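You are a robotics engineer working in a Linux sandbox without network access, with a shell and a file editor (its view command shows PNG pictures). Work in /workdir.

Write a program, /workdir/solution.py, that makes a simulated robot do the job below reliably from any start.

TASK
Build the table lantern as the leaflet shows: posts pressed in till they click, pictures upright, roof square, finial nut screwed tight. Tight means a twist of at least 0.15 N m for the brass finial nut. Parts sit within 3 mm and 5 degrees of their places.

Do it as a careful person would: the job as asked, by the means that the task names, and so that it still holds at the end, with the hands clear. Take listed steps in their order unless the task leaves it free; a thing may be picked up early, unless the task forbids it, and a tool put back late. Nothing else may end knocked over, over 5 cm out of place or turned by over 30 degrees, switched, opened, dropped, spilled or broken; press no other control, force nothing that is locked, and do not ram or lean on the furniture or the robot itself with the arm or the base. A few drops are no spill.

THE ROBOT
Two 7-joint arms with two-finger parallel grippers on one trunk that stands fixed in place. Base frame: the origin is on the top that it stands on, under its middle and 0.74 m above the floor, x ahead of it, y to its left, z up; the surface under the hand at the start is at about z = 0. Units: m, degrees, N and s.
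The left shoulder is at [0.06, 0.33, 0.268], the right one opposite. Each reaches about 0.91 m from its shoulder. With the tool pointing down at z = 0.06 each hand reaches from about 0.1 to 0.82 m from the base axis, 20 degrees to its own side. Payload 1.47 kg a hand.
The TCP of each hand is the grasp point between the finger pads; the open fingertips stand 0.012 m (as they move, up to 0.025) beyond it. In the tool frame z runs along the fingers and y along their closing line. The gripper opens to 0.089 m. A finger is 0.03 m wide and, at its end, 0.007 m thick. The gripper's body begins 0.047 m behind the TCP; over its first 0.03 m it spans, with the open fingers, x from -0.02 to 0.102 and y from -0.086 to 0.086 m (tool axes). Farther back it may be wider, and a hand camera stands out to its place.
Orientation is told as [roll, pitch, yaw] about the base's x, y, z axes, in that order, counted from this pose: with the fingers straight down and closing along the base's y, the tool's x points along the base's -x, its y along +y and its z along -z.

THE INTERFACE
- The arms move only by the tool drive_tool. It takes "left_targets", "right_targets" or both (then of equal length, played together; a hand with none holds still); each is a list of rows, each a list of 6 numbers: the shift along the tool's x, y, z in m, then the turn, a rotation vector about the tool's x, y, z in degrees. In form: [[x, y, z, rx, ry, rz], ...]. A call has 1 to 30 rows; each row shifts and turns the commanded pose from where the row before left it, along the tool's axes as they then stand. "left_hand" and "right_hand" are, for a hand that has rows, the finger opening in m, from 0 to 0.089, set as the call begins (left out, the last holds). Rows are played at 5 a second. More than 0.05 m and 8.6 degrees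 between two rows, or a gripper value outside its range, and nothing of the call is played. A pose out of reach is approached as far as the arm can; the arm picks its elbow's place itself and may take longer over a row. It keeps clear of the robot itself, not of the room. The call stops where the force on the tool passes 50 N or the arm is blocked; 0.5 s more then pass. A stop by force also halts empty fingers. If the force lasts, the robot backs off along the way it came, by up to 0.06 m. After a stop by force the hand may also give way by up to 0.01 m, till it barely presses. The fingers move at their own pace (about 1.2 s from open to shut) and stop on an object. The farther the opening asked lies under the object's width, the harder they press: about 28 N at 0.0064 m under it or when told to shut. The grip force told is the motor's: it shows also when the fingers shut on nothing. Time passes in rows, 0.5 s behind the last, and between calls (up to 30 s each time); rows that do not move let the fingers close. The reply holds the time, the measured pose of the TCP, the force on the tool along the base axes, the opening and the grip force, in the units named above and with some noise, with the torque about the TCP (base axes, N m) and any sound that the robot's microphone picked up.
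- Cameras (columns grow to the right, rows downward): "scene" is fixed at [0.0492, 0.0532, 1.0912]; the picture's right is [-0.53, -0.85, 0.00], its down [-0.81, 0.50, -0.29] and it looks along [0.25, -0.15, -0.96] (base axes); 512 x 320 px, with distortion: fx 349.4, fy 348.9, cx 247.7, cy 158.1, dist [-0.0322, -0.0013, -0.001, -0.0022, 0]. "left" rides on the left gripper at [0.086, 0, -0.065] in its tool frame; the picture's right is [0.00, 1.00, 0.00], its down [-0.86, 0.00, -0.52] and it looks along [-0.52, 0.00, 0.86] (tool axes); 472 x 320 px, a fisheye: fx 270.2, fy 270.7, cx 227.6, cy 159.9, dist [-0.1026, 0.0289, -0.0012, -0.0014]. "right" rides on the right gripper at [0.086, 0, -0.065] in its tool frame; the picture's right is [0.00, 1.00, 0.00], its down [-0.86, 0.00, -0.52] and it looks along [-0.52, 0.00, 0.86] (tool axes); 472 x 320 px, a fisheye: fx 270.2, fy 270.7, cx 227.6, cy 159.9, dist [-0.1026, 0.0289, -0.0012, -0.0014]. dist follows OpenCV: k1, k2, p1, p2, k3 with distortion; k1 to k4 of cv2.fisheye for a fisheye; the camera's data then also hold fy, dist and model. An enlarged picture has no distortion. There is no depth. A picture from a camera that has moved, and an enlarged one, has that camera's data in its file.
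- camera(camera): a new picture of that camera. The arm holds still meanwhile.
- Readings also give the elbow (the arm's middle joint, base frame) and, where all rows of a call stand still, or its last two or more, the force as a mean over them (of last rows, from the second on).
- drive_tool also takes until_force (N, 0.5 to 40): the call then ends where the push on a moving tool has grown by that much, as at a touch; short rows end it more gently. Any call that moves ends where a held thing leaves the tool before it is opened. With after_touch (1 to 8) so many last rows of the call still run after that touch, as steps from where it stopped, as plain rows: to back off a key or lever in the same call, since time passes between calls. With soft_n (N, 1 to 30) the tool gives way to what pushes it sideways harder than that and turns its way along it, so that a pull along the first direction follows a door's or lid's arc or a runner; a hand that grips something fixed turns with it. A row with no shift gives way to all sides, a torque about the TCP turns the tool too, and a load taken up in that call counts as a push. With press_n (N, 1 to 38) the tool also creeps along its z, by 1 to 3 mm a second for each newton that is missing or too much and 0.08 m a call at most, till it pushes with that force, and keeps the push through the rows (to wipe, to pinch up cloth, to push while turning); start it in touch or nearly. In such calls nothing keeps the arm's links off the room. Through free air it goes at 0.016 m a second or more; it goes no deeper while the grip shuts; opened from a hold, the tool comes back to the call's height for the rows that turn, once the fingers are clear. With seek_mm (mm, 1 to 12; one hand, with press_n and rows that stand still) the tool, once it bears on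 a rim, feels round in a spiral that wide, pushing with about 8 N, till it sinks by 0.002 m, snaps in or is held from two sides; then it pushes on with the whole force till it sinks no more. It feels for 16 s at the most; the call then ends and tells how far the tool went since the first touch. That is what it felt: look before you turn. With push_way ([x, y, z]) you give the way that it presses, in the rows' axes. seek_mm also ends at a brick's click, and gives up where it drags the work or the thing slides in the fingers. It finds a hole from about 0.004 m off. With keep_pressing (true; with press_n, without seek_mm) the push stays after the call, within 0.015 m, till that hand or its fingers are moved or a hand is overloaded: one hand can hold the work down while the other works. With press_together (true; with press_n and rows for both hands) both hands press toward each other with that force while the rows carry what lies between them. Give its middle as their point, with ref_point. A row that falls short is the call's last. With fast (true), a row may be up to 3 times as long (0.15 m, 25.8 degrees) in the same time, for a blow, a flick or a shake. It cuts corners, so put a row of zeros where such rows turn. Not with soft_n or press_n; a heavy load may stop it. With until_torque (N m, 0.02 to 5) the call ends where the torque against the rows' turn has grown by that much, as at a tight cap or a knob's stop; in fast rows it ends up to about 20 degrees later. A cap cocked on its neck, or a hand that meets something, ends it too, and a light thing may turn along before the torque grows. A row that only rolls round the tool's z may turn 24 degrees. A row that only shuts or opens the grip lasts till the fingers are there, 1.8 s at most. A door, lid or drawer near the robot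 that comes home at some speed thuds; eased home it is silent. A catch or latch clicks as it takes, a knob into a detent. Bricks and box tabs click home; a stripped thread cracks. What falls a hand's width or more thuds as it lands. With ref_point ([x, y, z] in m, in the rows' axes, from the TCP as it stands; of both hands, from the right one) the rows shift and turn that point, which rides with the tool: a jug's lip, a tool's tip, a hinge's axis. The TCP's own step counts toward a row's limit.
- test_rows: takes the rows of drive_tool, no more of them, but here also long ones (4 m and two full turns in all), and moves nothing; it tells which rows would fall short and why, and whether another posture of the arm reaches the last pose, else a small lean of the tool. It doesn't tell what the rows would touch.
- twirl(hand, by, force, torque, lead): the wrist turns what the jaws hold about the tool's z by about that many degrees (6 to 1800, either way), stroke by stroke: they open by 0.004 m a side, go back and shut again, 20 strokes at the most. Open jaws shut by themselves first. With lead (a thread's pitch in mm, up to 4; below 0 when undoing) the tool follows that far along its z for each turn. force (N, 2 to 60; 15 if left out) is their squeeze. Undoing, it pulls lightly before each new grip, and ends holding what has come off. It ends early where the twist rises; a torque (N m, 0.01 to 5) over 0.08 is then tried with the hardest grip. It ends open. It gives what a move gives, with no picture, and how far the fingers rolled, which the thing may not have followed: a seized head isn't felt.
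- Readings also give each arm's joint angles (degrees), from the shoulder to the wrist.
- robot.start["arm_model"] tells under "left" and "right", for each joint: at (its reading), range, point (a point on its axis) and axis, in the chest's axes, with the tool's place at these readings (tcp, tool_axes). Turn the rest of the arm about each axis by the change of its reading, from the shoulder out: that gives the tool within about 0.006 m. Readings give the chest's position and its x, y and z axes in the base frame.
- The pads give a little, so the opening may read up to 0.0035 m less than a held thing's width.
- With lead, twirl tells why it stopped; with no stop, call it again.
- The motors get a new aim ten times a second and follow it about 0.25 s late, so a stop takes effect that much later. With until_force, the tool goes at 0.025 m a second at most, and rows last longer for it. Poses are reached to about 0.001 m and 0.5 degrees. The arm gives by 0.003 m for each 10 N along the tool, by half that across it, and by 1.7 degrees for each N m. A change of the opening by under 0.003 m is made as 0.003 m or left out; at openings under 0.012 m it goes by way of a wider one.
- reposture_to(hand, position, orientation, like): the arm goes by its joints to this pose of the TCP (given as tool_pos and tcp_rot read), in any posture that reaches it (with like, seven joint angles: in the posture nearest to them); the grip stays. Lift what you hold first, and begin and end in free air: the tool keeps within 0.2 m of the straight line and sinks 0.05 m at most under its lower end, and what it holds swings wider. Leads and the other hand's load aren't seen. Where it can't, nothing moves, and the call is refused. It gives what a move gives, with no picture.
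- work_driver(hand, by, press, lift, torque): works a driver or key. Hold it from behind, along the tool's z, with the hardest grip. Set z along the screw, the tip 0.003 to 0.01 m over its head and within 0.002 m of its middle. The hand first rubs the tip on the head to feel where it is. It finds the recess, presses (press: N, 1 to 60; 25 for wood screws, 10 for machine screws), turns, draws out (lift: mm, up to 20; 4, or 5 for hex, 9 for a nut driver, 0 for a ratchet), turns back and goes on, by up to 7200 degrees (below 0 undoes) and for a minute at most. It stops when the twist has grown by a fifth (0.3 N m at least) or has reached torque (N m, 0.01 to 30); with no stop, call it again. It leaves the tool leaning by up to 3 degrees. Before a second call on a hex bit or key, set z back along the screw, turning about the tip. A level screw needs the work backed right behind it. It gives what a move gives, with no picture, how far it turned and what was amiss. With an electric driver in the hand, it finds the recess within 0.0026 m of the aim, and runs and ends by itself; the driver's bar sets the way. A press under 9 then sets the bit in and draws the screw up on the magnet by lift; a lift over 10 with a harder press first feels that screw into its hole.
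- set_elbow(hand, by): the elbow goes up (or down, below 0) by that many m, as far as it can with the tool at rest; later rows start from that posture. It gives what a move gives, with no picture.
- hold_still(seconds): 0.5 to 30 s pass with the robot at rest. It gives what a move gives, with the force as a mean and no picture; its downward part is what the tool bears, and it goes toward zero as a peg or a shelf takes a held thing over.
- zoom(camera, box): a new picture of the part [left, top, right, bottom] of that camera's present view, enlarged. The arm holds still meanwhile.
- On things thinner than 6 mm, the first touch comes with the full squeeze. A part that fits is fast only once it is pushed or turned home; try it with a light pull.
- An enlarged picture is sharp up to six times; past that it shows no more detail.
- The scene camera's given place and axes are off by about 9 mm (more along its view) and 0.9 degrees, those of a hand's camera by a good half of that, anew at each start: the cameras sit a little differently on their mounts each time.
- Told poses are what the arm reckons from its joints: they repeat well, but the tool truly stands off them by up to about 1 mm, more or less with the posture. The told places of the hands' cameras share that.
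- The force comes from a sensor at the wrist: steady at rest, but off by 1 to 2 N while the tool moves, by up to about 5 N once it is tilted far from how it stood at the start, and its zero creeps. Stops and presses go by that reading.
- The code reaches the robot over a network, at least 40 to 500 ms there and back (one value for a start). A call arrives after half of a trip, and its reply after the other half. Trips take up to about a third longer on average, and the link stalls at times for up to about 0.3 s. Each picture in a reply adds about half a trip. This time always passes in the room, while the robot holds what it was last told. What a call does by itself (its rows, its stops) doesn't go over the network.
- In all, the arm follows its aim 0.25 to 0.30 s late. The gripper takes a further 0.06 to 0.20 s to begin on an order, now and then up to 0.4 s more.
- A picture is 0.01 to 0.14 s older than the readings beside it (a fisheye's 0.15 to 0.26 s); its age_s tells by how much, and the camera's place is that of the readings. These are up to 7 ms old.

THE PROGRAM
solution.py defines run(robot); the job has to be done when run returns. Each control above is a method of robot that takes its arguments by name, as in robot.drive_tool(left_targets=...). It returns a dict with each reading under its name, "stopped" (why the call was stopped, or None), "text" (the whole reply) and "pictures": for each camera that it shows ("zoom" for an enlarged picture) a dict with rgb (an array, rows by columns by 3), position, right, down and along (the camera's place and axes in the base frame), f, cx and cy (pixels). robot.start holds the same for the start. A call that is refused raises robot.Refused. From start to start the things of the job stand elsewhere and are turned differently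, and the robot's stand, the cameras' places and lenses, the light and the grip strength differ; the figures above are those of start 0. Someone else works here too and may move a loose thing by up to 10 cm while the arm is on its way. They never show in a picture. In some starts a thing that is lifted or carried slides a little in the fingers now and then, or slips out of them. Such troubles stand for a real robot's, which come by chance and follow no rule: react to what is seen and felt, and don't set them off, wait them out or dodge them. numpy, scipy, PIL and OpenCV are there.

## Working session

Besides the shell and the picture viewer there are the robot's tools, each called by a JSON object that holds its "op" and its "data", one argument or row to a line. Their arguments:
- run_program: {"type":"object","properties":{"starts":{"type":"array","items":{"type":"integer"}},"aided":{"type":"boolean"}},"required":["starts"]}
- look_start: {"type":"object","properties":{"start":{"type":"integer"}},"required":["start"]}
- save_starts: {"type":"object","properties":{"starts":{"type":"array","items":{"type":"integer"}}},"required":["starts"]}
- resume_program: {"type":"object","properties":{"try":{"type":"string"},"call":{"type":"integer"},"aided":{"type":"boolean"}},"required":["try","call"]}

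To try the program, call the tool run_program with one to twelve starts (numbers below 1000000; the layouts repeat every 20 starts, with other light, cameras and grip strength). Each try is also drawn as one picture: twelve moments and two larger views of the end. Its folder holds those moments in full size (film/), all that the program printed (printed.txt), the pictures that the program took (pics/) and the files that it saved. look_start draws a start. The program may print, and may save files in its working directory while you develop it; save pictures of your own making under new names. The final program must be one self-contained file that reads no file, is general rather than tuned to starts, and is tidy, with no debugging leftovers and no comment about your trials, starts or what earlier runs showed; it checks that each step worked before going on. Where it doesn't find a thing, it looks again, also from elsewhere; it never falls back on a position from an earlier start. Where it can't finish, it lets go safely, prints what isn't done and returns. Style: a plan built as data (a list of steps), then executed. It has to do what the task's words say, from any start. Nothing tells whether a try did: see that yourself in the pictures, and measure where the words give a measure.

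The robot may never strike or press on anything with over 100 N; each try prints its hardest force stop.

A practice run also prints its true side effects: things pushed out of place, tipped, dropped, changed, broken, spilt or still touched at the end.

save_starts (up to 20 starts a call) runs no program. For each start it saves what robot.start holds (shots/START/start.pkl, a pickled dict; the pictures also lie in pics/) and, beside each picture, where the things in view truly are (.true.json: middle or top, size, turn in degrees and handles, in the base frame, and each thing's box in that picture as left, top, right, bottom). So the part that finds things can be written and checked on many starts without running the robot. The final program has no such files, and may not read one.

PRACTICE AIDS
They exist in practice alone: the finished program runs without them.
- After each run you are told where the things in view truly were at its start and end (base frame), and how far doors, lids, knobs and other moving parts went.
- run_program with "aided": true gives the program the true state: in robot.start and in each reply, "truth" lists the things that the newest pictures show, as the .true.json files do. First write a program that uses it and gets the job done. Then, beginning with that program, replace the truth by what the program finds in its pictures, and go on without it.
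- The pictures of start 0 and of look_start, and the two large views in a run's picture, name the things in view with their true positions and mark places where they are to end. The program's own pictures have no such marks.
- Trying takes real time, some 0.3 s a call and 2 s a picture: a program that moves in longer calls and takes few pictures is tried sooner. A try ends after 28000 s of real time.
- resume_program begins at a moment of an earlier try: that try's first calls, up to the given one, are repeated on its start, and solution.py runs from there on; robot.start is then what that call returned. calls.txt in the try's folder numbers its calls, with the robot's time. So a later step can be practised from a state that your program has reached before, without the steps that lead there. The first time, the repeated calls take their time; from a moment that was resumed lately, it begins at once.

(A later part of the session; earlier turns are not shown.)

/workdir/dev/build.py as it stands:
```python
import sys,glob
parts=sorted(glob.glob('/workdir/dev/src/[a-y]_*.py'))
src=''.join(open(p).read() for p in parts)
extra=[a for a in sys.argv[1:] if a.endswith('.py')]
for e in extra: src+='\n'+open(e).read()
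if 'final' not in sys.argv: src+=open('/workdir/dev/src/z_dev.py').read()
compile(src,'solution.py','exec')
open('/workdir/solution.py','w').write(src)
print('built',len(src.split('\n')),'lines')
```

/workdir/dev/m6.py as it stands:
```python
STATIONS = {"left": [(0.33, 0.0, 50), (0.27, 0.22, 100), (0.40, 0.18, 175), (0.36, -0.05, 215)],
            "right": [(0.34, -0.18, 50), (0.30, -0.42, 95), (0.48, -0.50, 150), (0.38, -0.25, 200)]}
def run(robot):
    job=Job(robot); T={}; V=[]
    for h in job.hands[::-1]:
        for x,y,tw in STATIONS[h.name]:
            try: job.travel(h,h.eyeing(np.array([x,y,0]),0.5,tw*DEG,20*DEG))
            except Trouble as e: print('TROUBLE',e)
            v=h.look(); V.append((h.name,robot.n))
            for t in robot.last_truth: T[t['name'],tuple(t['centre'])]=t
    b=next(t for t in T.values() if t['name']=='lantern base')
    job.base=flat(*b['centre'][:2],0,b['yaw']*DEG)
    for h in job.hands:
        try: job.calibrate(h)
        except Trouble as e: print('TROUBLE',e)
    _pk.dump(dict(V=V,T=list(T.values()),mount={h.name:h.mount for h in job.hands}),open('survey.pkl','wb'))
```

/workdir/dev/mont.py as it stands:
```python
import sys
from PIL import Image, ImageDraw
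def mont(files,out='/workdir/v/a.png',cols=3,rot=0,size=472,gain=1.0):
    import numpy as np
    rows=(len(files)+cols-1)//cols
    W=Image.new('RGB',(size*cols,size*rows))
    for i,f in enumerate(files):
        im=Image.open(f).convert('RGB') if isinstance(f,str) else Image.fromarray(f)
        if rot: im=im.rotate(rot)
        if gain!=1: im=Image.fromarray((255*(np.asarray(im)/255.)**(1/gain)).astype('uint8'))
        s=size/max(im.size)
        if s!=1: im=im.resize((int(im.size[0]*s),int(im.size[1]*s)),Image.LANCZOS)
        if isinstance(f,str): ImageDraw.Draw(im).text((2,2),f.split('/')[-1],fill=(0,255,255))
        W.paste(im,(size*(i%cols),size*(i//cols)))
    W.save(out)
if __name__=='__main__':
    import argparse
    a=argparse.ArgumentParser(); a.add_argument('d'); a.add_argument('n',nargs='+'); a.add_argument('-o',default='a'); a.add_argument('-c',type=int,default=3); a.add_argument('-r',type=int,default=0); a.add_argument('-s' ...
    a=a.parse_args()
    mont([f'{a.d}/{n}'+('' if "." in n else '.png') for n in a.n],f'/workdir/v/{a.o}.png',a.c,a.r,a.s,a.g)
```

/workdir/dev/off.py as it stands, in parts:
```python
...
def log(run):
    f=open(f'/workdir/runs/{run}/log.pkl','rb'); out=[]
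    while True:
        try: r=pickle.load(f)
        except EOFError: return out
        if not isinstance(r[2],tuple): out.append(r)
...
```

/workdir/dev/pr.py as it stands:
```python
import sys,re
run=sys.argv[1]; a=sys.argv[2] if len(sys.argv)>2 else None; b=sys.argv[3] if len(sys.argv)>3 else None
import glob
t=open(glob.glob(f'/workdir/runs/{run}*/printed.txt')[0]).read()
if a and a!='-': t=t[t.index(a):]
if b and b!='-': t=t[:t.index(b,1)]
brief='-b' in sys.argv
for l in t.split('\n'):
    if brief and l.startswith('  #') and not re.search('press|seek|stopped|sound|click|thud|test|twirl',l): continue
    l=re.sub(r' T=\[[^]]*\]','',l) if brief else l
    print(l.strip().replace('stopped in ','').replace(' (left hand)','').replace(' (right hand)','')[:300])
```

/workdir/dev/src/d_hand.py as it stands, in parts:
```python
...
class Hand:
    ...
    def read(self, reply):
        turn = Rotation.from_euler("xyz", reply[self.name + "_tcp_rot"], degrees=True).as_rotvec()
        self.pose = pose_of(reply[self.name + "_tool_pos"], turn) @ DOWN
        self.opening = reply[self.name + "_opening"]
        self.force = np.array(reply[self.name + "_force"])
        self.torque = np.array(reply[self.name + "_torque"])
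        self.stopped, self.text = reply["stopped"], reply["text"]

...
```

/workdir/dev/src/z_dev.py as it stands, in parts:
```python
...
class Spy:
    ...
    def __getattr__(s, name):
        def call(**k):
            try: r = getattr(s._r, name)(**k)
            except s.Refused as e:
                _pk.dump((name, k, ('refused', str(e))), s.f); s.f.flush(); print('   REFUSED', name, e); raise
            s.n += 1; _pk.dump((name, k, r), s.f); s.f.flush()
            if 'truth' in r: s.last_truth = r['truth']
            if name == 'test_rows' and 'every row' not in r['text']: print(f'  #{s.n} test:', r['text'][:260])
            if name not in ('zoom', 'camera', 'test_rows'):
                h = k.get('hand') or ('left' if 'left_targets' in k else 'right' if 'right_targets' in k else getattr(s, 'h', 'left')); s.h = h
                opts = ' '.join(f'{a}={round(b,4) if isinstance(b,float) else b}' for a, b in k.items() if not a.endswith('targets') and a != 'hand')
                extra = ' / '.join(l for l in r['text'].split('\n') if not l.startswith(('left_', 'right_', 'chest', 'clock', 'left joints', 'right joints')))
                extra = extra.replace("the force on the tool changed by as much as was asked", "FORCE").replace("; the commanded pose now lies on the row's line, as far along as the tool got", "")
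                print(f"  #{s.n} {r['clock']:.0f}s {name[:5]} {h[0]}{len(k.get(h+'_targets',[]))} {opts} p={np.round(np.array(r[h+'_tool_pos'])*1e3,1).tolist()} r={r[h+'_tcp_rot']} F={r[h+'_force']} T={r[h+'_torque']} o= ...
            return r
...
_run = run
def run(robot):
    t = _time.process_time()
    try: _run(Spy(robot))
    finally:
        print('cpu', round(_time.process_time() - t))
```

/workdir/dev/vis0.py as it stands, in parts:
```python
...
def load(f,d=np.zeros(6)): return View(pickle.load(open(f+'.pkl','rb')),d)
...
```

{"op": "run_program", "data": {
  "starts": [1,2,3,4],
  "aided": true
}}

```text
start 1: the program ran to its end; ended at 77 s after 37 calls; force stops 0; side effects: none; picture: runs/014_start1/film.png
truly, at the start (base frame, m): lantern base middle [0.414, -0.15, 0.015], turned 124.0 degrees; painted panel middle [0.238, -0.329, 0.076], turned -90.0 degrees; painted panel middle [0.282, -0.329, 0.076], turned -90.0 degrees; painted panel middle [0.33, -0.329, 0.076], turned -90.0 degrees; painted panel middle [0.378, -0.329, 0.076], turned -90.0 degrees; brass candle socket middle [0.243, -0.222, 0.017], turned -66.0 degrees; battery candle middle [0.503, 0.024, 0.04], turned -121.0 degrees; lantern top frame middle [0.338, -0.557, 0.036], turned -175.0 degrees; lantern roof middle [0.545, -0.512, 0.022], turned 51.0 degrees; lantern post middle [0.4, 0.19, 0.092], turned -102.0 degrees; lantern post middle [0.39, 0.141, 0.092], turned -102.0 degrees; lantern post middle [0.38, 0.092, 0.092], turned -102.0 degrees; lantern post middle [0.37, 0.043, 0.092], turned -102.0 degrees; brass finial nut middle [0.142, -0.082, 0.015], turned -127.0 degrees; panel holder middle [0.308, -0.329, 0.015], turned -90.0 degrees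; post holder middle [0.385, 0.116, 0.011], turned -102.0 degrees
truly, at the end (base frame, m): lantern base middle [0.414, -0.15, 0.015], turned 124.0 degrees; painted panel middle [0.238, -0.329, 0.076], turned -90.0 degrees; painted panel middle [0.282, -0.329, 0.076], turned -90.0 degrees; painted panel middle [0.33, -0.329, 0.076], turned -90.0 degrees; painted panel middle [0.378, -0.329, 0.076], turned -90.0 degrees; brass candle socket middle [0.243, -0.222, 0.017], turned -66.0 degrees; battery candle middle [0.503, 0.024, 0.04], turned -121.0 degrees; lantern top frame middle [0.338, -0.557, 0.036], turned -175.0 degrees; lantern roof middle [0.545, -0.512, 0.022], turned 51.0 degrees; lantern post middle [0.4, 0.19, 0.092], turned -102.0 degrees; lantern post middle [0.39, 0.141, 0.092], turned -102.0 degrees; lantern post middle [0.38, 0.092, 0.092], turned -102.0 degrees; lantern post middle [0.37, 0.043, 0.092], turned -102.0 degrees; brass finial nut middle [0.142, -0.082, 0.015], turned -127.0 degrees; leaflet middle [0.652, -0.164, 0.133], turned -91.0 degrees; panel holder middle [0.308, -0.329, 0.015], turned -90.0 degrees
0,20.2,151.5] F=[-0.1,0.1,0.1] T=[-0.02,-0.01,0.0] o=88.8 g=0.1 
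  #17 34s drive l10  p=[313.8,-37.0,410.5] r=[0.3,20.0,163.6] F=[-0.4,-0.1,-0.2] T=[0.01,-0.07,0.01] o=88.8 g=0.1 
  #19 39s drive l26  p=[355.9,-144.9,338.6] r=[0.0,0.1,-3.5] F=[0.0,0.0,0.2] T=[0.0,0.01,0.01] o=88.8 g=0.1 
    fit 20 BASE [412.1 -150.4 -3.1 | [0. 0.] yaw 124.1] d=[ 0.8  1.8 -3.1] [0.  0.  0.1] score 0.97 n 160
  #21 43s drive l11  p=[401.0,-168.5,245.0] r=[0.0,0.2,56.4] F=[-0.1,0.0,-0.1] T=[0.0,-0.01,0.01] o=88.8 g=0.1 
    fit 22 BASE [412.5 -151.6 -2.3 | [0. 0.] yaw 123.9] d=[-0.5  2.1 -2.3] [ 0.   0.  -0.1] score 0.99 n 160
  #23 46s drive l12  p=[390.1,-103.8,230.2] r=[0.1,20.1,116.7] F=[0.0,-0.3,0.1] T=[0.05,0.01,0.01] o=88.8 g=0.1 
    fit 24 BASE [415.1 -152.7 -0.4 | [0. 0.] yaw 124.1] d=[-2.9  0.6 -0.4] [0.  0.  0.1] score 0.77 n 160
  #25 50s drive l13  p=[433.2,-151.8,235.1] r=[0.1,-0.1,176.3] F=[-0.5,0.2,0.0] T=[-0.03,-0.08,0.01] o=88.8 g=0.0 
    fit 26 BASE [415.5 -150.6 -2.6 | [0. 0.] yaw 124.0] d=[-1.3 -0.9 -2.6] [ 0.  0. -0.] score 0.98 n 160
CAL left [-1.56  2.43 -0.88] [-0.08  0.3  -0.26] [413.9 -150.2 0.0 | [0. 0.] yaw 124.4] 0.4897058946758717
  #27 57s drive l30  p=[271.1,582.2,329.3] r=[0.0,-0.1,-110.0] F=[-0.2,-0.4,0.1] T=[0.06,-0.03,0.02] o=88.8 g=0.1 
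  #28 58s drive l1  p=[271.1,582.2,330.6] r=[-0.1,-0.1,-110.0] F=[-0.3,0.2,0.2] T=[-0.02,-0.05,0.01] o=88.8 g=0.1 
  #29 64s drive r30  p=[369.0,-142.9,339.5] r=[-0.1,-0.1,-30.3] F=[0.1,0.3,0.3] T=[-0.04,0.03,0.01] o=88.8 g=0.0 
  #30 66s drive r4  p=[361.6,-128.4,339.4] r=[-0.1,0.0,-23.2] F=[0.2,0.0,0.0] T=[0.0,0.03,0.0] o=88.8 g=0.1 
    fit 31 BASE [408.0 -144.4 -3.3 | [0. 0.] yaw 124.2] d=[ 8.1  1.5 -3.3] [ 0.   0.  -0.2] score 1.00 n 160
  #32 69s drive r11  p=[411.4,-128.5,245.8] r=[-0.1,0.0,-83.1] F=[0.1,0.0,0.3] T=[0.01,0.03,0.0] o=88.8 g=0.1 
    fit 33 BASE [414.5 -143.0 -2.9 | [0. 0.] yaw 124.2] d=[ 5.6 -4.6 -2.9] [ 0.   0.  -0.2] score 0.97 n 160
  #34 73s drive r12  p=[370.7,-182.2,229.9] r=[0.0,19.9,-143.2] F=[-0.2,-0.7,0.3] T=[0.09,-0.01,0.04] o=88.8 g=0.0 
    fit 35 BASE [419.3 -147.2 2.6 | [0. 0.] yaw 124.2] d=[-0.6 -6.2  2.6] [ 0.   0.  -0.2] score 0.75 n 160
  #36 77s drive r13  p=[430.5,-156.5,235.9] r=[-0.2,0.1,156.9] F=[0.0,0.1,0.1] T=[-0.02,0.0,0.0] o=88.8 g=0.0 
    fit 37 BASE [418.3 -154.6 -3.2 | [0. 0.] yaw 124.1] d=[-6.1 -1.2 -3.2] [ 0.   0.  -0.2] score 0.96 n 160
CAL right [0.46 5.95 1.75] [-0.18 -0.44 -0.3 ] [413.0 -149.9 0.0 | [0. 0.] yaw 124.3] 0.7751788255222161
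cpu 4

start 2: the program ran to its end; ended at 78 s after 36 calls; force stops 0; side effects: none; picture: runs/014_start2/film.png
truly, at the start (base frame, m): lantern base middle [0.343, -0.06, 0.015], turned -86.0 degrees; painted panel middle [0.227, -0.251, 0.076], turned -96.0 degrees; painted panel middle [0.271, -0.256, 0.076], turned -96.0 degrees; painted panel middle [0.319, -0.261, 0.076], turned -96.0 degrees; painted panel middle [0.367, -0.266, 0.076], turned -96.0 degrees; brass candle socket middle [0.127, 0.18, 0.017], turned -43.0 degrees; battery candle middle [0.442, -0.193, 0.04], turned -90.0 degrees; lantern top frame middle [0.249, -0.447, 0.036], turned 160.0 degrees; lantern roof middle [0.565, -0.435, 0.022], turned -126.0 degrees; lantern post middle [0.423, 0.258, 0.092], turned -61.0 degrees; lantern post middle [0.447, 0.214, 0.092], turned -61.0 degrees; lantern post middle [0.472, 0.171, 0.092], turned -61.0 degrees; lantern post middle [0.497, 0.127, 0.092], turned -61.0 degrees; brass finial nut middle [0.428, 0.378, 0.015], turned -27.0 degrees; panel holder middle [0.297, -0.258, 0.015], turned -96.0 degrees; leaflet middle [0.654, -0.05, 0.133], turned -90.0 degrees
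truly, at the end (base frame, m): lantern base middle [0.343, -0.06, 0.015], turned -86.0 degrees; painted panel middle [0.227, -0.251, 0.076], turned -96.0 degrees; painted panel middle [0.271, -0.256, 0.076], turned -96.0 degrees; painted panel middle [0.319, -0.261, 0.076], turned -96.0 degrees; painted panel middle [0.367, -0.266, 0.076], turned -96.0 degrees; brass candle socket middle [0.127, 0.18, 0.017], turned -43.0 degrees; battery candle middle [0.442, -0.193, 0.04], turned -90.0 degrees; lantern top frame middle [0.249, -0.447, 0.036], turned 160.0 degrees; lantern roof middle [0.565, -0.435, 0.022], turned -126.0 degrees; lantern post middle [0.423, 0.258, 0.092], turned -61.0 degrees; lantern post middle [0.447, 0.214, 0.092], turned -61.0 degrees; lantern post middle [0.472, 0.171, 0.092], turned -61.0 degrees; lantern post middle [0.497, 0.127, 0.092], turned -61.0 degrees; brass finial nut middle [0.428, 0.378, 0.015], turned -27.0 degrees; panel holder middle [0.297, -0.258, 0.015], turned -96.0 degrees; leaflet middle [0.654, -0.05, 0.133], turned -90.0 degrees
13  p=[285.5,266.3,409.7] r=[0.1,20.1,72.3] F=[-0.2,-0.3,0.1] T=[0.04,-0.02,0.0] o=88.8 g=0.1 
  #15 32s drive l14  p=[358.2,203.6,409.6] r=[0.2,20.0,151.3] F=[0.0,0.7,0.7] T=[-0.08,0.03,-0.03] o=88.8 g=0.0 
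  #17 35s drive l10  p=[314.9,-35.9,410.3] r=[0.2,20.0,163.4] F=[0.2,0.8,0.8] T=[-0.1,0.07,-0.04] o=88.8 g=0.0 
  #19 41s drive l26  p=[284.6,-55.5,337.9] r=[0.0,-0.1,-4.0] F=[0.1,0.1,-0.1] T=[-0.02,0.01,0.0] o=88.8 g=0.1 
    fit 20 BASE [346.1 -62.3 4.8 | [0. 0.] yaw -85.8] d=[2.5 2.9 4.8] [0.  0.  0.2] score 1.00 n 160
  #21 44s drive l11  p=[331.0,-78.4,244.3] r=[0.0,0.2,55.8] F=[0.0,-0.1,-0.1] T=[0.01,0.02,0.0] o=88.8 g=0.1 
    fit 22 BASE [346.2 -57.1 4.1 | [0. 0.] yaw -85.8] d=[-2.6  3.4  4.1] [0.  0.  0.2] score 0.94 n 160
  #23 48s drive l12  p=[320.4,-12.9,229.3] r=[-0.2,19.8,115.7] F=[-0.1,0.1,0.7] T=[0.02,0.01,0.01] o=88.8 g=0.0 
    fit 24 BASE [342.4 -54.7 11.6 | [0. 0.] yaw -85.7] d=[-5.3 -0.2 11.6] [0.  0.  0.3] score 0.65 n 160
  #25 52s drive l13  p=[363.1,-61.1,235.6] r=[-0.2,-0.1,175.9] F=[-0.1,0.2,0.2] T=[-0.02,-0.01,0.0] o=88.8 g=0.1 
    fit 26 BASE [339.4 -58.2 6.7 | [0. 0.] yaw -85.7] d=[-2.  -3.5  6.7] [0.  0.  0.3] score 0.80 n 160
CAL left [-0.43 -8.22  4.59] [-0.35  0.44 -0.41] [342.8 -59.9 0.0 | [0. 0.] yaw -85.2] 1.384450909592615
  #27 58s drive l25  p=[270.8,582.2,329.9] r=[0.1,-0.1,-109.8] F=[0.0,-0.2,0.0] T=[0.05,0.0,0.01] o=88.8 g=0.0 
  #28 65s drive r30  p=[324.5,-94.4,339.3] r=[-0.3,0.1,-28.3] F=[0.1,0.0,0.1] T=[0.02,0.02,0.01] o=88.8 g=0.1 
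  #29 67s drive r6  p=[284.7,-53.7,340.4] r=[0.2,0.1,-6.5] F=[-0.1,0.0,0.2] T=[0.0,-0.02,0.0] o=88.8 g=0.1 
    fit 30 BASE [348.2 -56.5 -0.0 | [0. 0.] yaw -86.1] d=[-3.   5.7 -0. ] [ 0.   0.  -0.9] score 0.99 n 160
  #31 70s drive r11  p=[334.1,-39.6,245.9] r=[-0.1,-0.1,-66.1] F=[0.2,0.0,0.2] T=[0.0,0.01,0.01] o=88.8 g=0.1 
    fit 32 BASE [348.5 -62.3 -1.2 | [0. 0.] yaw -86.1] d=[ 2.9  5.5 -1.2] [ 0.   0.  -0.9] score 0.91 n 160
  #33 74s drive r12  p=[311.0,-103.2,230.5] r=[-0.1,20.1,-126.4] F=[0.2,0.2,0.3] T=[-0.03,0.01,-0.03] o=88.8 g=0.1 
    fit 34 BASE [343.4 -66.2 -3.9 | [0. 0.] yaw -86.1] d=[ 6.3  0.1 -3.9] [ 0.   0.  -0.8] score 0.99 n 160
  #35 78s drive r13  p=[360.5,-61.5,235.9] r=[0.1,0.0,173.7] F=[0.2,0.3,0.1] T=[-0.04,0.01,0.0] o=88.8 g=0.1 
    fit 36 BASE [337.6 -64.1 -1.2 | [0. 0.] yaw -86.1] d=[ 3.7 -5.5 -1.2] [ 0.   0.  -0.9] score 0.97 n 160
CAL right [-5.12 -0.1  -3.39] [ 0.59  0.12 -0.04] [342.4 -60.1 0.0 | [0. 0.] yaw -86.1] 0.4955800183136959
cpu 4

start 3: the program ran to its end; ended at 86 s after 36 calls; force stops 0; side effects: none; picture: runs/014_start3/film.png
truly, at the start (base frame, m): lantern base middle [0.284, -0.016, 0.015], turned -130.0 degrees; painted panel middle [0.231, -0.211, 0.076], turned -90.0 degrees; painted panel middle [0.275, -0.211, 0.076], turned -90.0 degrees; painted panel middle [0.323, -0.211, 0.076], turned -90.0 degrees; painted panel middle [0.371, -0.211, 0.076], turned -90.0 degrees; brass candle socket middle [0.38, 0.204, 0.017], turned 70.0 degrees; battery candle middle [0.304, 0.338, 0.04], turned -99.0 degrees; lantern top frame middle [0.298, -0.44, 0.036], turned 104.0 degrees; lantern roof middle [0.603, -0.381, 0.022], turned 5.0 degrees; lantern post middle [0.496, 0.264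, 0.092], turned -100.0 degrees; lantern post middle [0.487, 0.214, 0.092], turned -100.0 degrees; lantern post middle [0.479, 0.165, 0.092], turned -100.0 degrees; lantern post middle [0.47, 0.116, 0.092], turned -100.0 degrees; brass finial nut middle [0.123, 0.125, 0.015], turned 123.0 degrees; leaflet middle [0.654, 0.0, 0.133], turned -90.0 degrees; post holder middle [0.483, 0.19, 0.011], turned -100.0 degrees
truly, at the end (base frame, m): lantern base middle [0.284, -0.016, 0.015], turned -130.0 degrees; painted panel middle [0.231, -0.211, 0.076], turned -90.0 degrees; painted panel middle [0.275, -0.211, 0.076], turned -90.0 degrees; painted panel middle [0.323, -0.211, 0.076], turned -90.0 degrees; painted panel middle [0.371, -0.211, 0.076], turned -90.0 degrees; brass candle socket middle [0.38, 0.204, 0.017], turned 70.0 degrees; battery candle middle [0.304, 0.338, 0.04], turned -99.0 degrees; lantern top frame middle [0.298, -0.44, 0.036], turned 104.0 degrees; lantern roof middle [0.603, -0.381, 0.022], turned 5.0 degrees; lantern post middle [0.496, 0.264, 0.092], turned -100.0 degrees; lantern post middle [0.487, 0.214, 0.092], turned -100.0 degrees; lantern post middle [0.479, 0.165, 0.092], turned -100.0 degrees; lantern post middle [0.47, 0.116, 0.092], turned -100.0 degrees; brass finial nut middle [0.123, 0.125, 0.015], turned 123.0 degrees; panel holder middle [0.301, -0.211, 0.015], turned -90.0 degrees; post holder middle [0.483, 0.19, 0.011], turned -100.0 degrees
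6.7,268.0,408.0] r=[-0.2,20.2,72.3] F=[0.1,0.2,0.1] T=[-0.01,0.02,-0.05] o=88.8 g=0.0 
  #15 35s drive l14  p=[356.7,205.2,407.2] r=[0.0,19.9,151.0] F=[0.3,0.6,-0.3] T=[-0.07,0.01,-0.06] o=88.8 g=0.1 
  #17 39s drive l10  p=[311.9,-35.0,408.9] r=[0.3,20.0,163.4] F=[0.3,0.7,-0.3] T=[-0.08,0.01,-0.06] o=88.8 g=0.0 
  #19 45s drive l26  p=[228.3,-9.8,338.6] r=[-0.3,0.0,-7.2] F=[0.1,-0.3,0.1] T=[0.04,0.01,-0.01] o=88.8 g=0.1 
    fit 20 BASE [282.5 -18.4 8.1 | [0. 0.] yaw -129.6] d=[2.8 0.4 8.1] [0.  0.  0.4] score 0.96 n 160
  #21 49s drive l12  p=[272.9,-32.9,244.6] r=[0.1,0.1,52.9] F=[0.1,0.1,0.3] T=[-0.02,0.01,-0.01] o=88.8 g=0.0 
    fit 22 BASE [283.9 -19.3 9.5 | [0. 0.] yaw -129.5] d=[2.6 2.1 9.5] [0.  0.  0.5] score 0.88 n 160
  #23 53s drive l12  p=[263.4,35.3,228.4] r=[-0.2,20.0,113.0] F=[0.5,0.5,0.2] T=[-0.05,0.06,-0.08] o=88.8 g=0.1 
    fit 24 BASE [285.3 -14.4 10.8 | [0. 0.] yaw -129.6] d=[-2.1  0.  10.8] [0.  0.  0.4] score 0.85 n 160
  #25 58s drive l13  p=[300.4,-16.9,235.0] r=[0.0,0.0,172.7] F=[-0.2,0.1,0.1] T=[-0.01,-0.04,0.0] o=88.8 g=0.1 
    fit 26 BASE [285.6 -14.4 6.8 | [0. 0.] yaw -129.7] d=[-2.3  0.2  6.8] [0.  0.  0.3] score 0.99 n 160
CAL left [ 0.94 -0.78  8.58] [ 0.37  0.32 -0.56] [283.8 -16.2 0.0 | [0. 0.] yaw -128.9] 0.6965718518531446
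  #27 64s drive l22  p=[271.1,583.5,330.3] r=[0.3,-0.1,-110.0] F=[-0.1,-0.1,0.2] T=[0.01,-0.02,-0.01] o=88.8 g=0.2 
  #28 71s drive r30  p=[291.8,-67.8,338.0] r=[-0.1,-0.3,-25.7] F=[0.2,0.0,0.0] T=[0.01,0.03,0.0] o=88.8 g=0.0 
  #29 73s drive r7  p=[227.6,-19.6,339.1] r=[0.0,-0.1,4.4] F=[0.2,0.0,-0.1] T=[0.0,0.02,0.0] o=88.8 g=0.1 
    fit 30 BASE [279.2 -18.2 -4.1 | [0. 0.] yaw -129.9] d=[ 4.5 -2.3 -4.1] [ 0.  0. -1.] score 0.96 n 160
  #31 77s drive r11  p=[272.7,1.8,245.7] r=[-0.2,-0.1,-55.6] F=[0.0,0.3,0.0] T=[-0.03,-0.01,0.0] o=88.8 g=0.2 
    fit 32 BASE [279.6 -14.2 -1.8 | [0. 0.] yaw -130.0] d=[ 1.1 -4.5 -1.8] [ 0.   0.  -1.1] score 0.82 n 160
  #33 81s drive r12  p=[261.5,-64.9,229.2] r=[0.0,20.1,-115.7] F=[0.3,0.1,-0.1] T=[-0.01,0.03,-0.01] o=88.8 g=0.1 
    fit 34 BASE [284.0 -12.6 -1.0 | [0. 0.] yaw -129.9] d=[-2.9 -2.1 -1. ] [ 0.  0. -1.] score 0.78 n 160
  #35 85s drive r13  p=[301.6,-15.2,236.4] r=[0.0,0.2,-175.8] F=[0.2,-0.1,0.1] T=[0.01,0.03,0.0] o=88.8 g=0.1 
    fit 36 BASE [286.8 -16.2 -3.4 | [0. 0.] yaw -130.1] d=[-1.9  2.4 -3.4] [ 0.   0.  -1.2] score 1.00 n 160
CAL right [ 2.06  4.09 -0.65] [-0.16 -0.21  0.  ] [283.0 -17.4 0.0 | [0. 0.] yaw -130.0] 0.43783362368969725
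cpu 3

start 4: the program ran to its end; ended at 82 s after 36 calls; force stops 0; side effects: none; picture: runs/014_start4/film.png
truly, at the start (base frame, m): lantern base middle [0.221, -0.143, 0.015], turned 86.0 degrees; painted panel middle [0.279, -0.298, 0.076], turned -89.0 degrees; painted panel middle [0.323, -0.297, 0.076], turned -89.0 degrees; painted panel middle [0.371, -0.296, 0.076], turned -89.0 degrees; painted panel middle [0.419, -0.295, 0.076], turned -89.0 degrees; brass candle socket middle [0.407, 0.002, 0.017], turned 75.0 degrees; battery candle middle [0.176, 0.155, 0.04], turned 156.0 degrees; lantern top frame middle [0.329, -0.454, 0.036], turned -64.0 degrees; lantern roof middle [0.586, -0.539, 0.022], turned 150.0 degrees; lantern post middle [0.338, 0.224, 0.092], turned -71.0 degrees; lantern post middle [0.354, 0.177, 0.092], turned -71.0 degrees; lantern post middle [0.371, 0.13, 0.092], turned -71.0 degrees; lantern post middle [0.387, 0.082, 0.092], turned -71.0 degrees; brass finial nut middle [0.478, -0.045, 0.015], turned -167.0 degrees; panel holder middle [0.349, -0.296, 0.015], turned -89.0 degrees; leaflet middle [0.651, -0.205, 0.133], turned -90.0 degrees
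truly, at the end (base frame, m): lantern base middle [0.221, -0.143, 0.015], turned 86.0 degrees; painted panel middle [0.279, -0.298, 0.076], turned -89.0 degrees; painted panel middle [0.323, -0.297, 0.076], turned -89.0 degrees; painted panel middle [0.371, -0.296, 0.076], turned -89.0 degrees; painted panel middle [0.419, -0.295, 0.076], turned -89.0 degrees; brass candle socket middle [0.407, 0.002, 0.017], turned 75.0 degrees; battery candle middle [0.176, 0.155, 0.04], turned 156.0 degrees; lantern top frame middle [0.329, -0.454, 0.036], turned -64.0 degrees; lantern roof middle [0.586, -0.539, 0.022], turned 150.0 degrees; lantern post middle [0.338, 0.224, 0.092], turned -71.0 degrees; lantern post middle [0.354, 0.177, 0.092], turned -71.0 degrees; lantern post middle [0.371, 0.13, 0.092], turned -71.0 degrees; lantern post middle [0.387, 0.082, 0.092], turned -71.0 degrees; brass finial nut middle [0.478, -0.045, 0.015], turned -167.0 degrees; panel holder middle [0.349, -0.296, 0.015], turned -89.0 degrees; post holder middle [0.363, 0.153, 0.011], turned -71.0 degrees
.01] o=88.7 g=0.1 head pan,tilt: [-14.3,62.2]
  #19 42s drive l28  p=[169.5,-121.6,337.1] r=[0.1,0.1,-21.0] F=[-0.1,0.0,-0.2] T=[0.0,-0.01,0.0] o=88.7 g=0.1 head pan,tilt: [-14.3,62.2]
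    fit 20 BASE [217.9 -151.2 6.9 | [0. 0.] yaw 86.3] d=[-8.4  2.5  6.9] [0.  0.  0.3] score 0.97 n 160
  #21 46s drive l11  p=[204.5,-154.9,244.6] r=[0.2,0.0,38.9] F=[-0.3,-0.1,-0.2] T=[0.01,-0.05,0.0] o=88.7 g=0.0 head pan,tilt: [-14.3,62.2]
    fit 22 BASE [224.5 -149.7 6.7 | [0. 0.] yaw 86.4] d=[-6.4 -3.9  6.7] [0.  0.  0.4] score 0.98 n 160
  #23 50s drive l12  p=[212.2,-89.0,228.4] r=[0.1,19.9,99.0] F=[-1.0,-0.2,-0.9] T=[-0.01,-0.16,0.05] o=88.7 g=0.2 head pan,tilt: [-14.3,62.2]
    fit 24 BASE [228.0 -140.6 11.7 | [0. 0.] yaw 85.9] d=[ 2.9 -6.8 11.7] [ 0.   0.  -0.1] score 0.71 n 160
  #25 54s drive l13  p=[236.2,-150.4,234.8] r=[-0.1,0.1,158.6] F=[-0.4,0.0,0.0] T=[0.0,-0.07,0.0] o=88.7 g=0.0 head pan,tilt: [-14.3,62.2]
    fit 26 BASE [223.5 -136.5 6.0 | [0. 0.] yaw 86.3] d=[ 6.6 -2.1  6. ] [0.  0.  0.3] score 0.94 n 160
CAL left [ 5.95 -1.15  7.03] [ 0.39  0.37 -0.26] [220.6 -143.5 0.0 | [0. 0.] yaw 86.6] 1.0614916359186926
  #27 61s drive l30  p=[271.5,582.6,331.0] r=[0.0,0.0,-109.9] F=[-0.2,-0.3,0.1] T=[0.05,-0.05,0.0] o=88.7 g=0.1 head pan,tilt: [-14.3,62.2]
  #28 68s drive r30  p=[210.9,-160.0,338.0] r=[-0.2,-0.2,-29.9] F=[0.3,0.0,0.0] T=[0.0,0.04,0.0] o=88.7 g=0.1 head pan,tilt: [-14.3,62.2]
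  #29 70s drive r7  p=[162.7,-142.4,340.0] r=[-0.1,0.0,-0.7] F=[0.2,0.2,0.0] T=[-0.03,0.03,0.0] o=88.7 g=0.0 head pan,tilt: [-14.3,62.2]
    fit 30 BASE [218.8 -140.7 2.3 | [0. 0.] yaw 86.1] d=[2.7 2.  2.3] [ 0.   0.  -0.5] score 0.96 n 160
  #31 74s drive r12  p=[209.5,-124.8,245.9] r=[-0.2,0.3,-61.0] F=[0.1,-0.1,0.1] T=[0.0,0.01,0.0] o=88.7 g=0.0 head pan,tilt: [-14.3,62.2]
    fit 32 BASE [220.4 -140.6 1.6 | [0. 0.] yaw 86.0] d=[2.8 0.4 1.6] [ 0.   0.  -0.6] score 0.94 n 160
  #33 78s drive r12  p=[193.9,-188.4,230.4] r=[0.0,20.1,-120.8] F=[0.3,0.3,0.5] T=[-0.06,0.07,0.01] o=88.7 g=0.1 head pan,tilt: [-14.3,62.2]
    fit 34 BASE [221.5 -140.7 5.9 | [0. 0.] yaw 86.2] d=[ 2.9 -0.8  5.9] [ 0.   0.  -0.4] score 0.70 n 160
  #35 82s drive r13  p=[238.5,-143.5,236.6] r=[-0.2,-0.2,179.0] F=[-0.1,0.1,0.3] T=[-0.02,-0.01,0.0] o=88.7 g=0.1 head pan,tilt: [-14.3,62.2]
    fit 36 BASE [222.6 -143.2 2.5 | [0. 0.] yaw 86.2] d=[ 0.4 -2.   2.5] [ 0.   0.  -0.4] score 0.94 n 160
CAL right [1.54 1.45 3.53] [ 0.17 -0.3  -0.69] [220.5 -142.2 0.0 | [0. 0.] yaw 86.7] 0.8937858390958369
cpu 4
```

```bash
cd /workdir; ls runs
```

```text
002_start1
003_start0
004_start0
005_start0
006_start0
007_start0
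008_start0
009_start0
010_start0
011_start0
012_start0
013_start0
014_start1
014_start2
014_start3
014_start4
```

```bash
cd /workdir && python3 - <<'E'
exec(open('dev/off.py').read())
ims=[]
for s in (1,3,4):
    L=log(f'014_start{s}'); S=pickle.load(open(f'runs/014_start{s}/survey.pkl','rb'))
    for name,n in S['V']:
        ims.append(L[n][2]['pictures'][name]['rgb'])
ims=ims[:16]
cv2.imwrite('v/a.png',np.vstack([np.hstack(ims[i:i+4]) for i in range(0,16,4)])[...,::-1])
E
grep -h -i "trouble\|refus" runs/014*/printed.txt; head -12 runs/014_start4/printed.txt | cut -c1-200
```

```text
  #1 4s drive l16  p=[271.8,582.8,330.1] r=[0.1,0.0,109.9] F=[0.3,-0.3,-0.7] T=[0.04,0.04,0.0] o=88.7 g=0.1 head pan,tilt: [-14.3,62.2]
  #2 6s drive r7  p=[384.6,-198.9,409.9] r=[0.2,19.7,-21.6] F=[-0.5,0.1,0.2] T=[-0.03,-0.08,0.0] o=88.7 g=0.1 head pan,tilt: [-14.3,62.2]
  #4 10s drive r16  p=[278.2,-463.7,410.1] r=[0.0,20.1,-115.6] F=[0.2,0.1,0.1] T=[-0.02,0.04,-0.01] o=88.7 g=0.1 head pan,tilt: [-14.3,62.2]
  #6 13s drive r11  p=[431.6,-507.0,409.2] r=[0.0,20.0,-172.2] F=[0.5,0.2,-0.1] T=[-0.03,0.08,-0.01] o=88.7 g=0.0 head pan,tilt: [-14.3,62.2]
  #8 17s drive r12  p=[330.9,-244.6,409.4] r=[0.1,20.0,174.2] F=[0.6,0.1,0.0] T=[-0.02,0.09,-0.01] o=88.7 g=0.1 head pan,tilt: [-14.3,62.2]
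  #10 20s drive r11  p=[271.6,-583.0,329.9] r=[0.0,-0.1,109.7] F=[0.1,0.1,0.1] T=[-0.01,0.02,-0.01] o=88.7 g=0.1 head pan,tilt: [-14.3,62.2]
  #11 26s drive l23  p=[380.5,-0.1,408.3] r=[-0.1,20.0,-0.8] F=[-0.4,0.7,0.3] T=[-0.1,-0.08,0.04] o=88.7 g=0.0 head pan,tilt: [-14.3,62.2]
  #13 29s drive l13  p=[284.1,267.5,408.6] r=[-0.2,20.1,72.2] F=[-1.0,0.0,-0.3] T=[-0.01,-0.13,0.05] o=88.7 g=0.1 head pan,tilt: [-14.3,62.2]
  #15 33s drive l14  p=[355.7,203.2,408.9] r=[0.0,20.0,151.4] F=[-0.4,-0.5,-1.1] T=[0.04,-0.11,0.03] o=88.7 g=0.0 head pan,tilt: [-14.3,62.2]
  #17 36s drive l10  p=[312.2,-36.3,408.3] r=[0.2,20.2,163.3] F=[0.1,-0.2,-0.7] T=[0.02,-0.03,0.01] o=88.7 g=0.1 head pan,tilt: [-14.3,62.2]
  #19 42s drive l28  p=[169.5,-121.6,337.1] r=[0.1,0.1,-21.0] F=[-0.1,0.0,-0.2] T=[0.0,-0.01,0.0] o=88.7 g=0.1 head pan,tilt: [-14.3,62.2]
    fit 20 BASE [217.9 -151.2 6.9 | [0. 0.] yaw 86.3] d=[-8.4  2.5  6.9] [0.  0.  0.3] score 0.97 n 160
```

View /workdir/v/a.png

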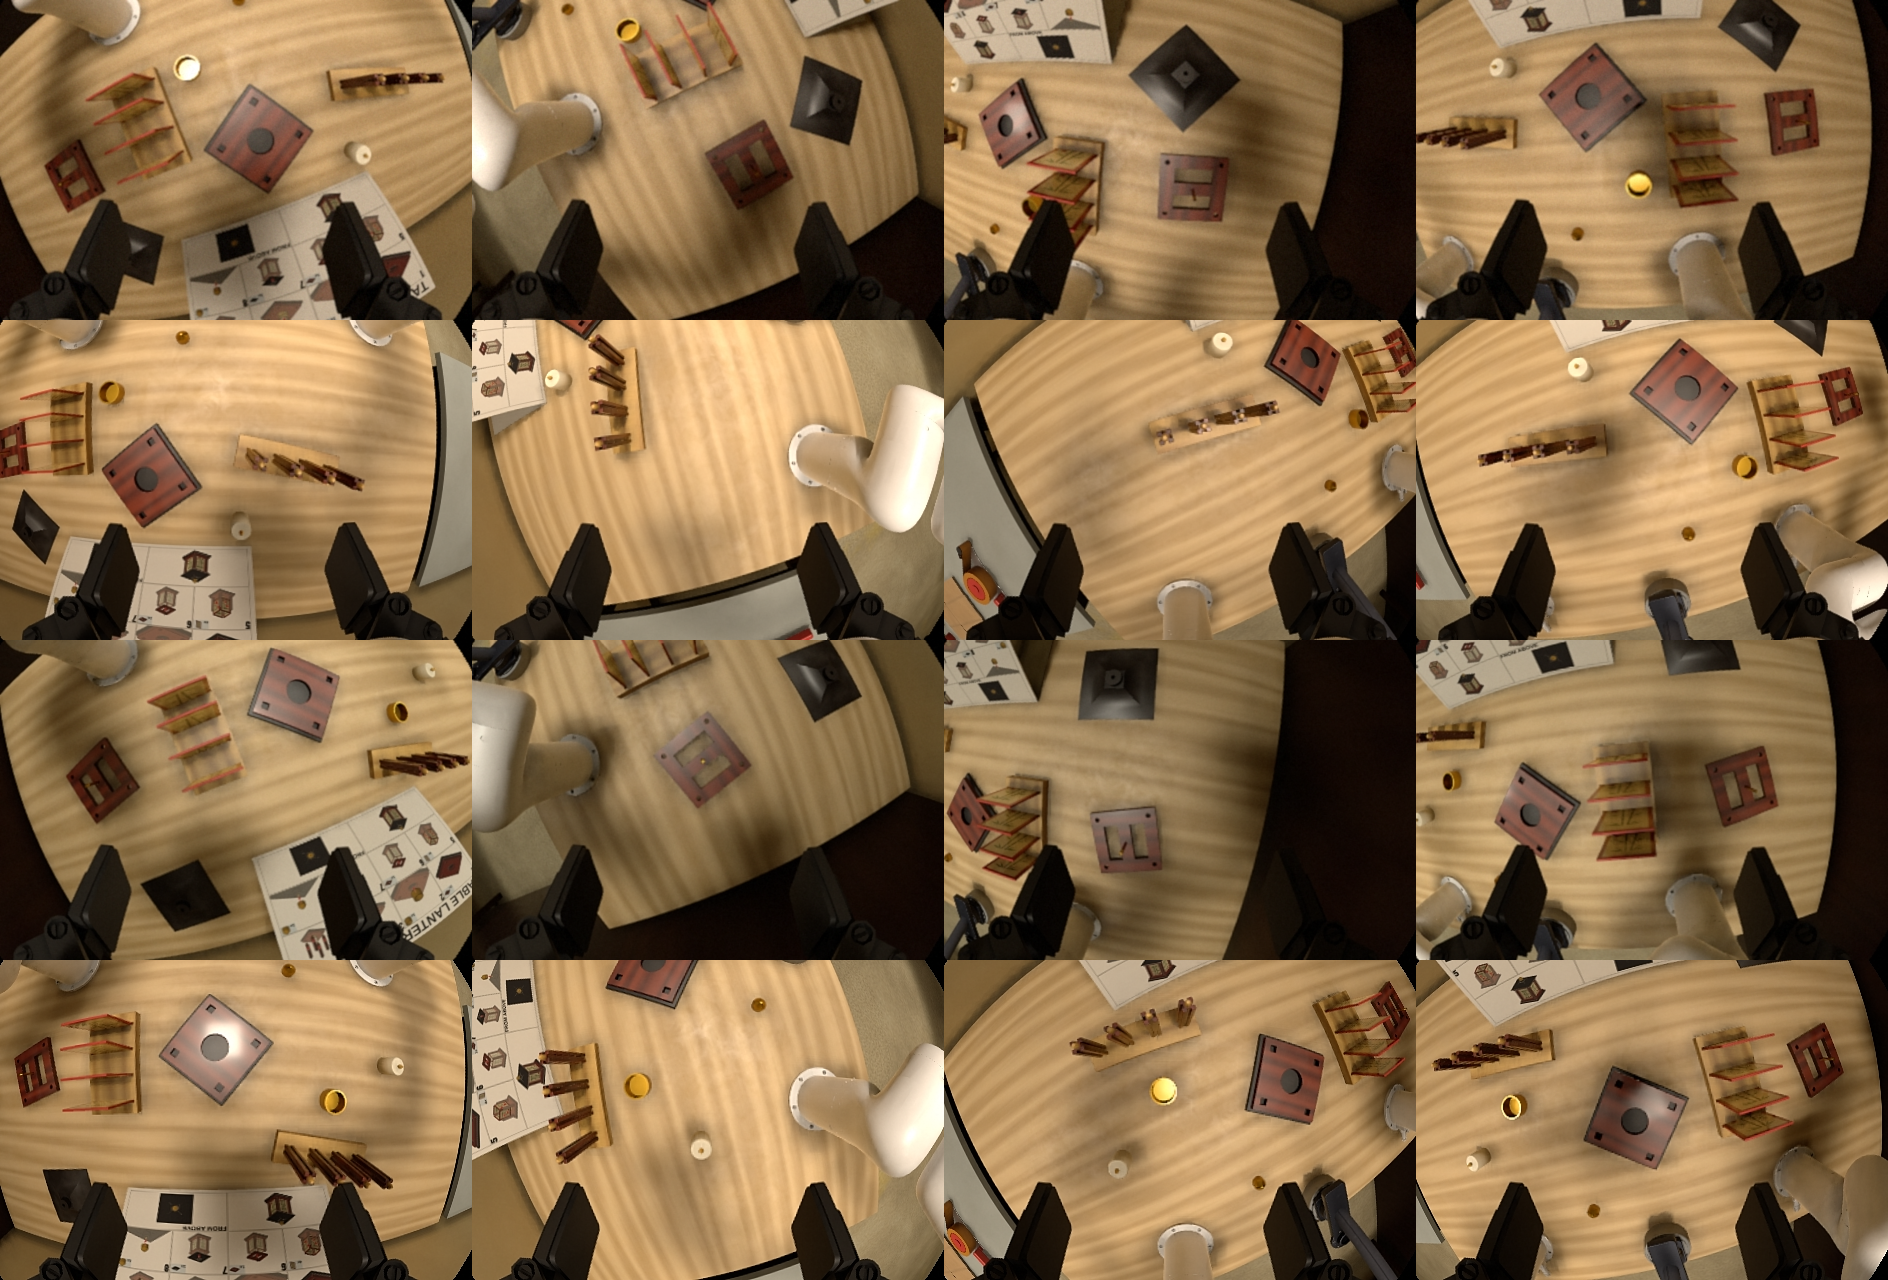

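```bash
cd /workdir && python3 - <<'E'
p='dev/src/z_dev.py'; s=open(p).read()
s=s.replace("""    t = _time.process_time()
    try: _run(Spy(robot))
    finally:
        print('cpu', round(_time.process_time() - t))""","""    t = _time.process_time()
    import contextlib
    with open('dev.txt', 'w', buffering=1) as f, contextlib.redirect_stdout(f):
        try: _run(Spy(robot))
        finally:
            print('cpu', round(_time.process_time() - t))
    for l in open('dev.txt'):
        if not l.startswith((' ', 'CAL', 'STEP', '===')): print(l[:200].rstrip())
""")
s=s.replace("'left joints', 'right joints')","'left joints', 'right joints', 'head pan')")
open(p,'w').write(s)
p='dev/pr.py'; s=open(p).read()
s=s.replace("t=open(glob.glob(f'/workdir/runs/{run}*/printed.txt')[0]).read()","t=open((glob.glob(f'/workdir/runs/{run}/dev.txt')+glob.glob(f'/workdir/runs/{run}*/dev.txt')+glob.glob(f'/workdir/runs/{run}*/printed.txt'))[0]).read()")
open(p,'w').write(s)
E
python3 dev/build.py dev/m6.py
```

```text
built 924 lines
```

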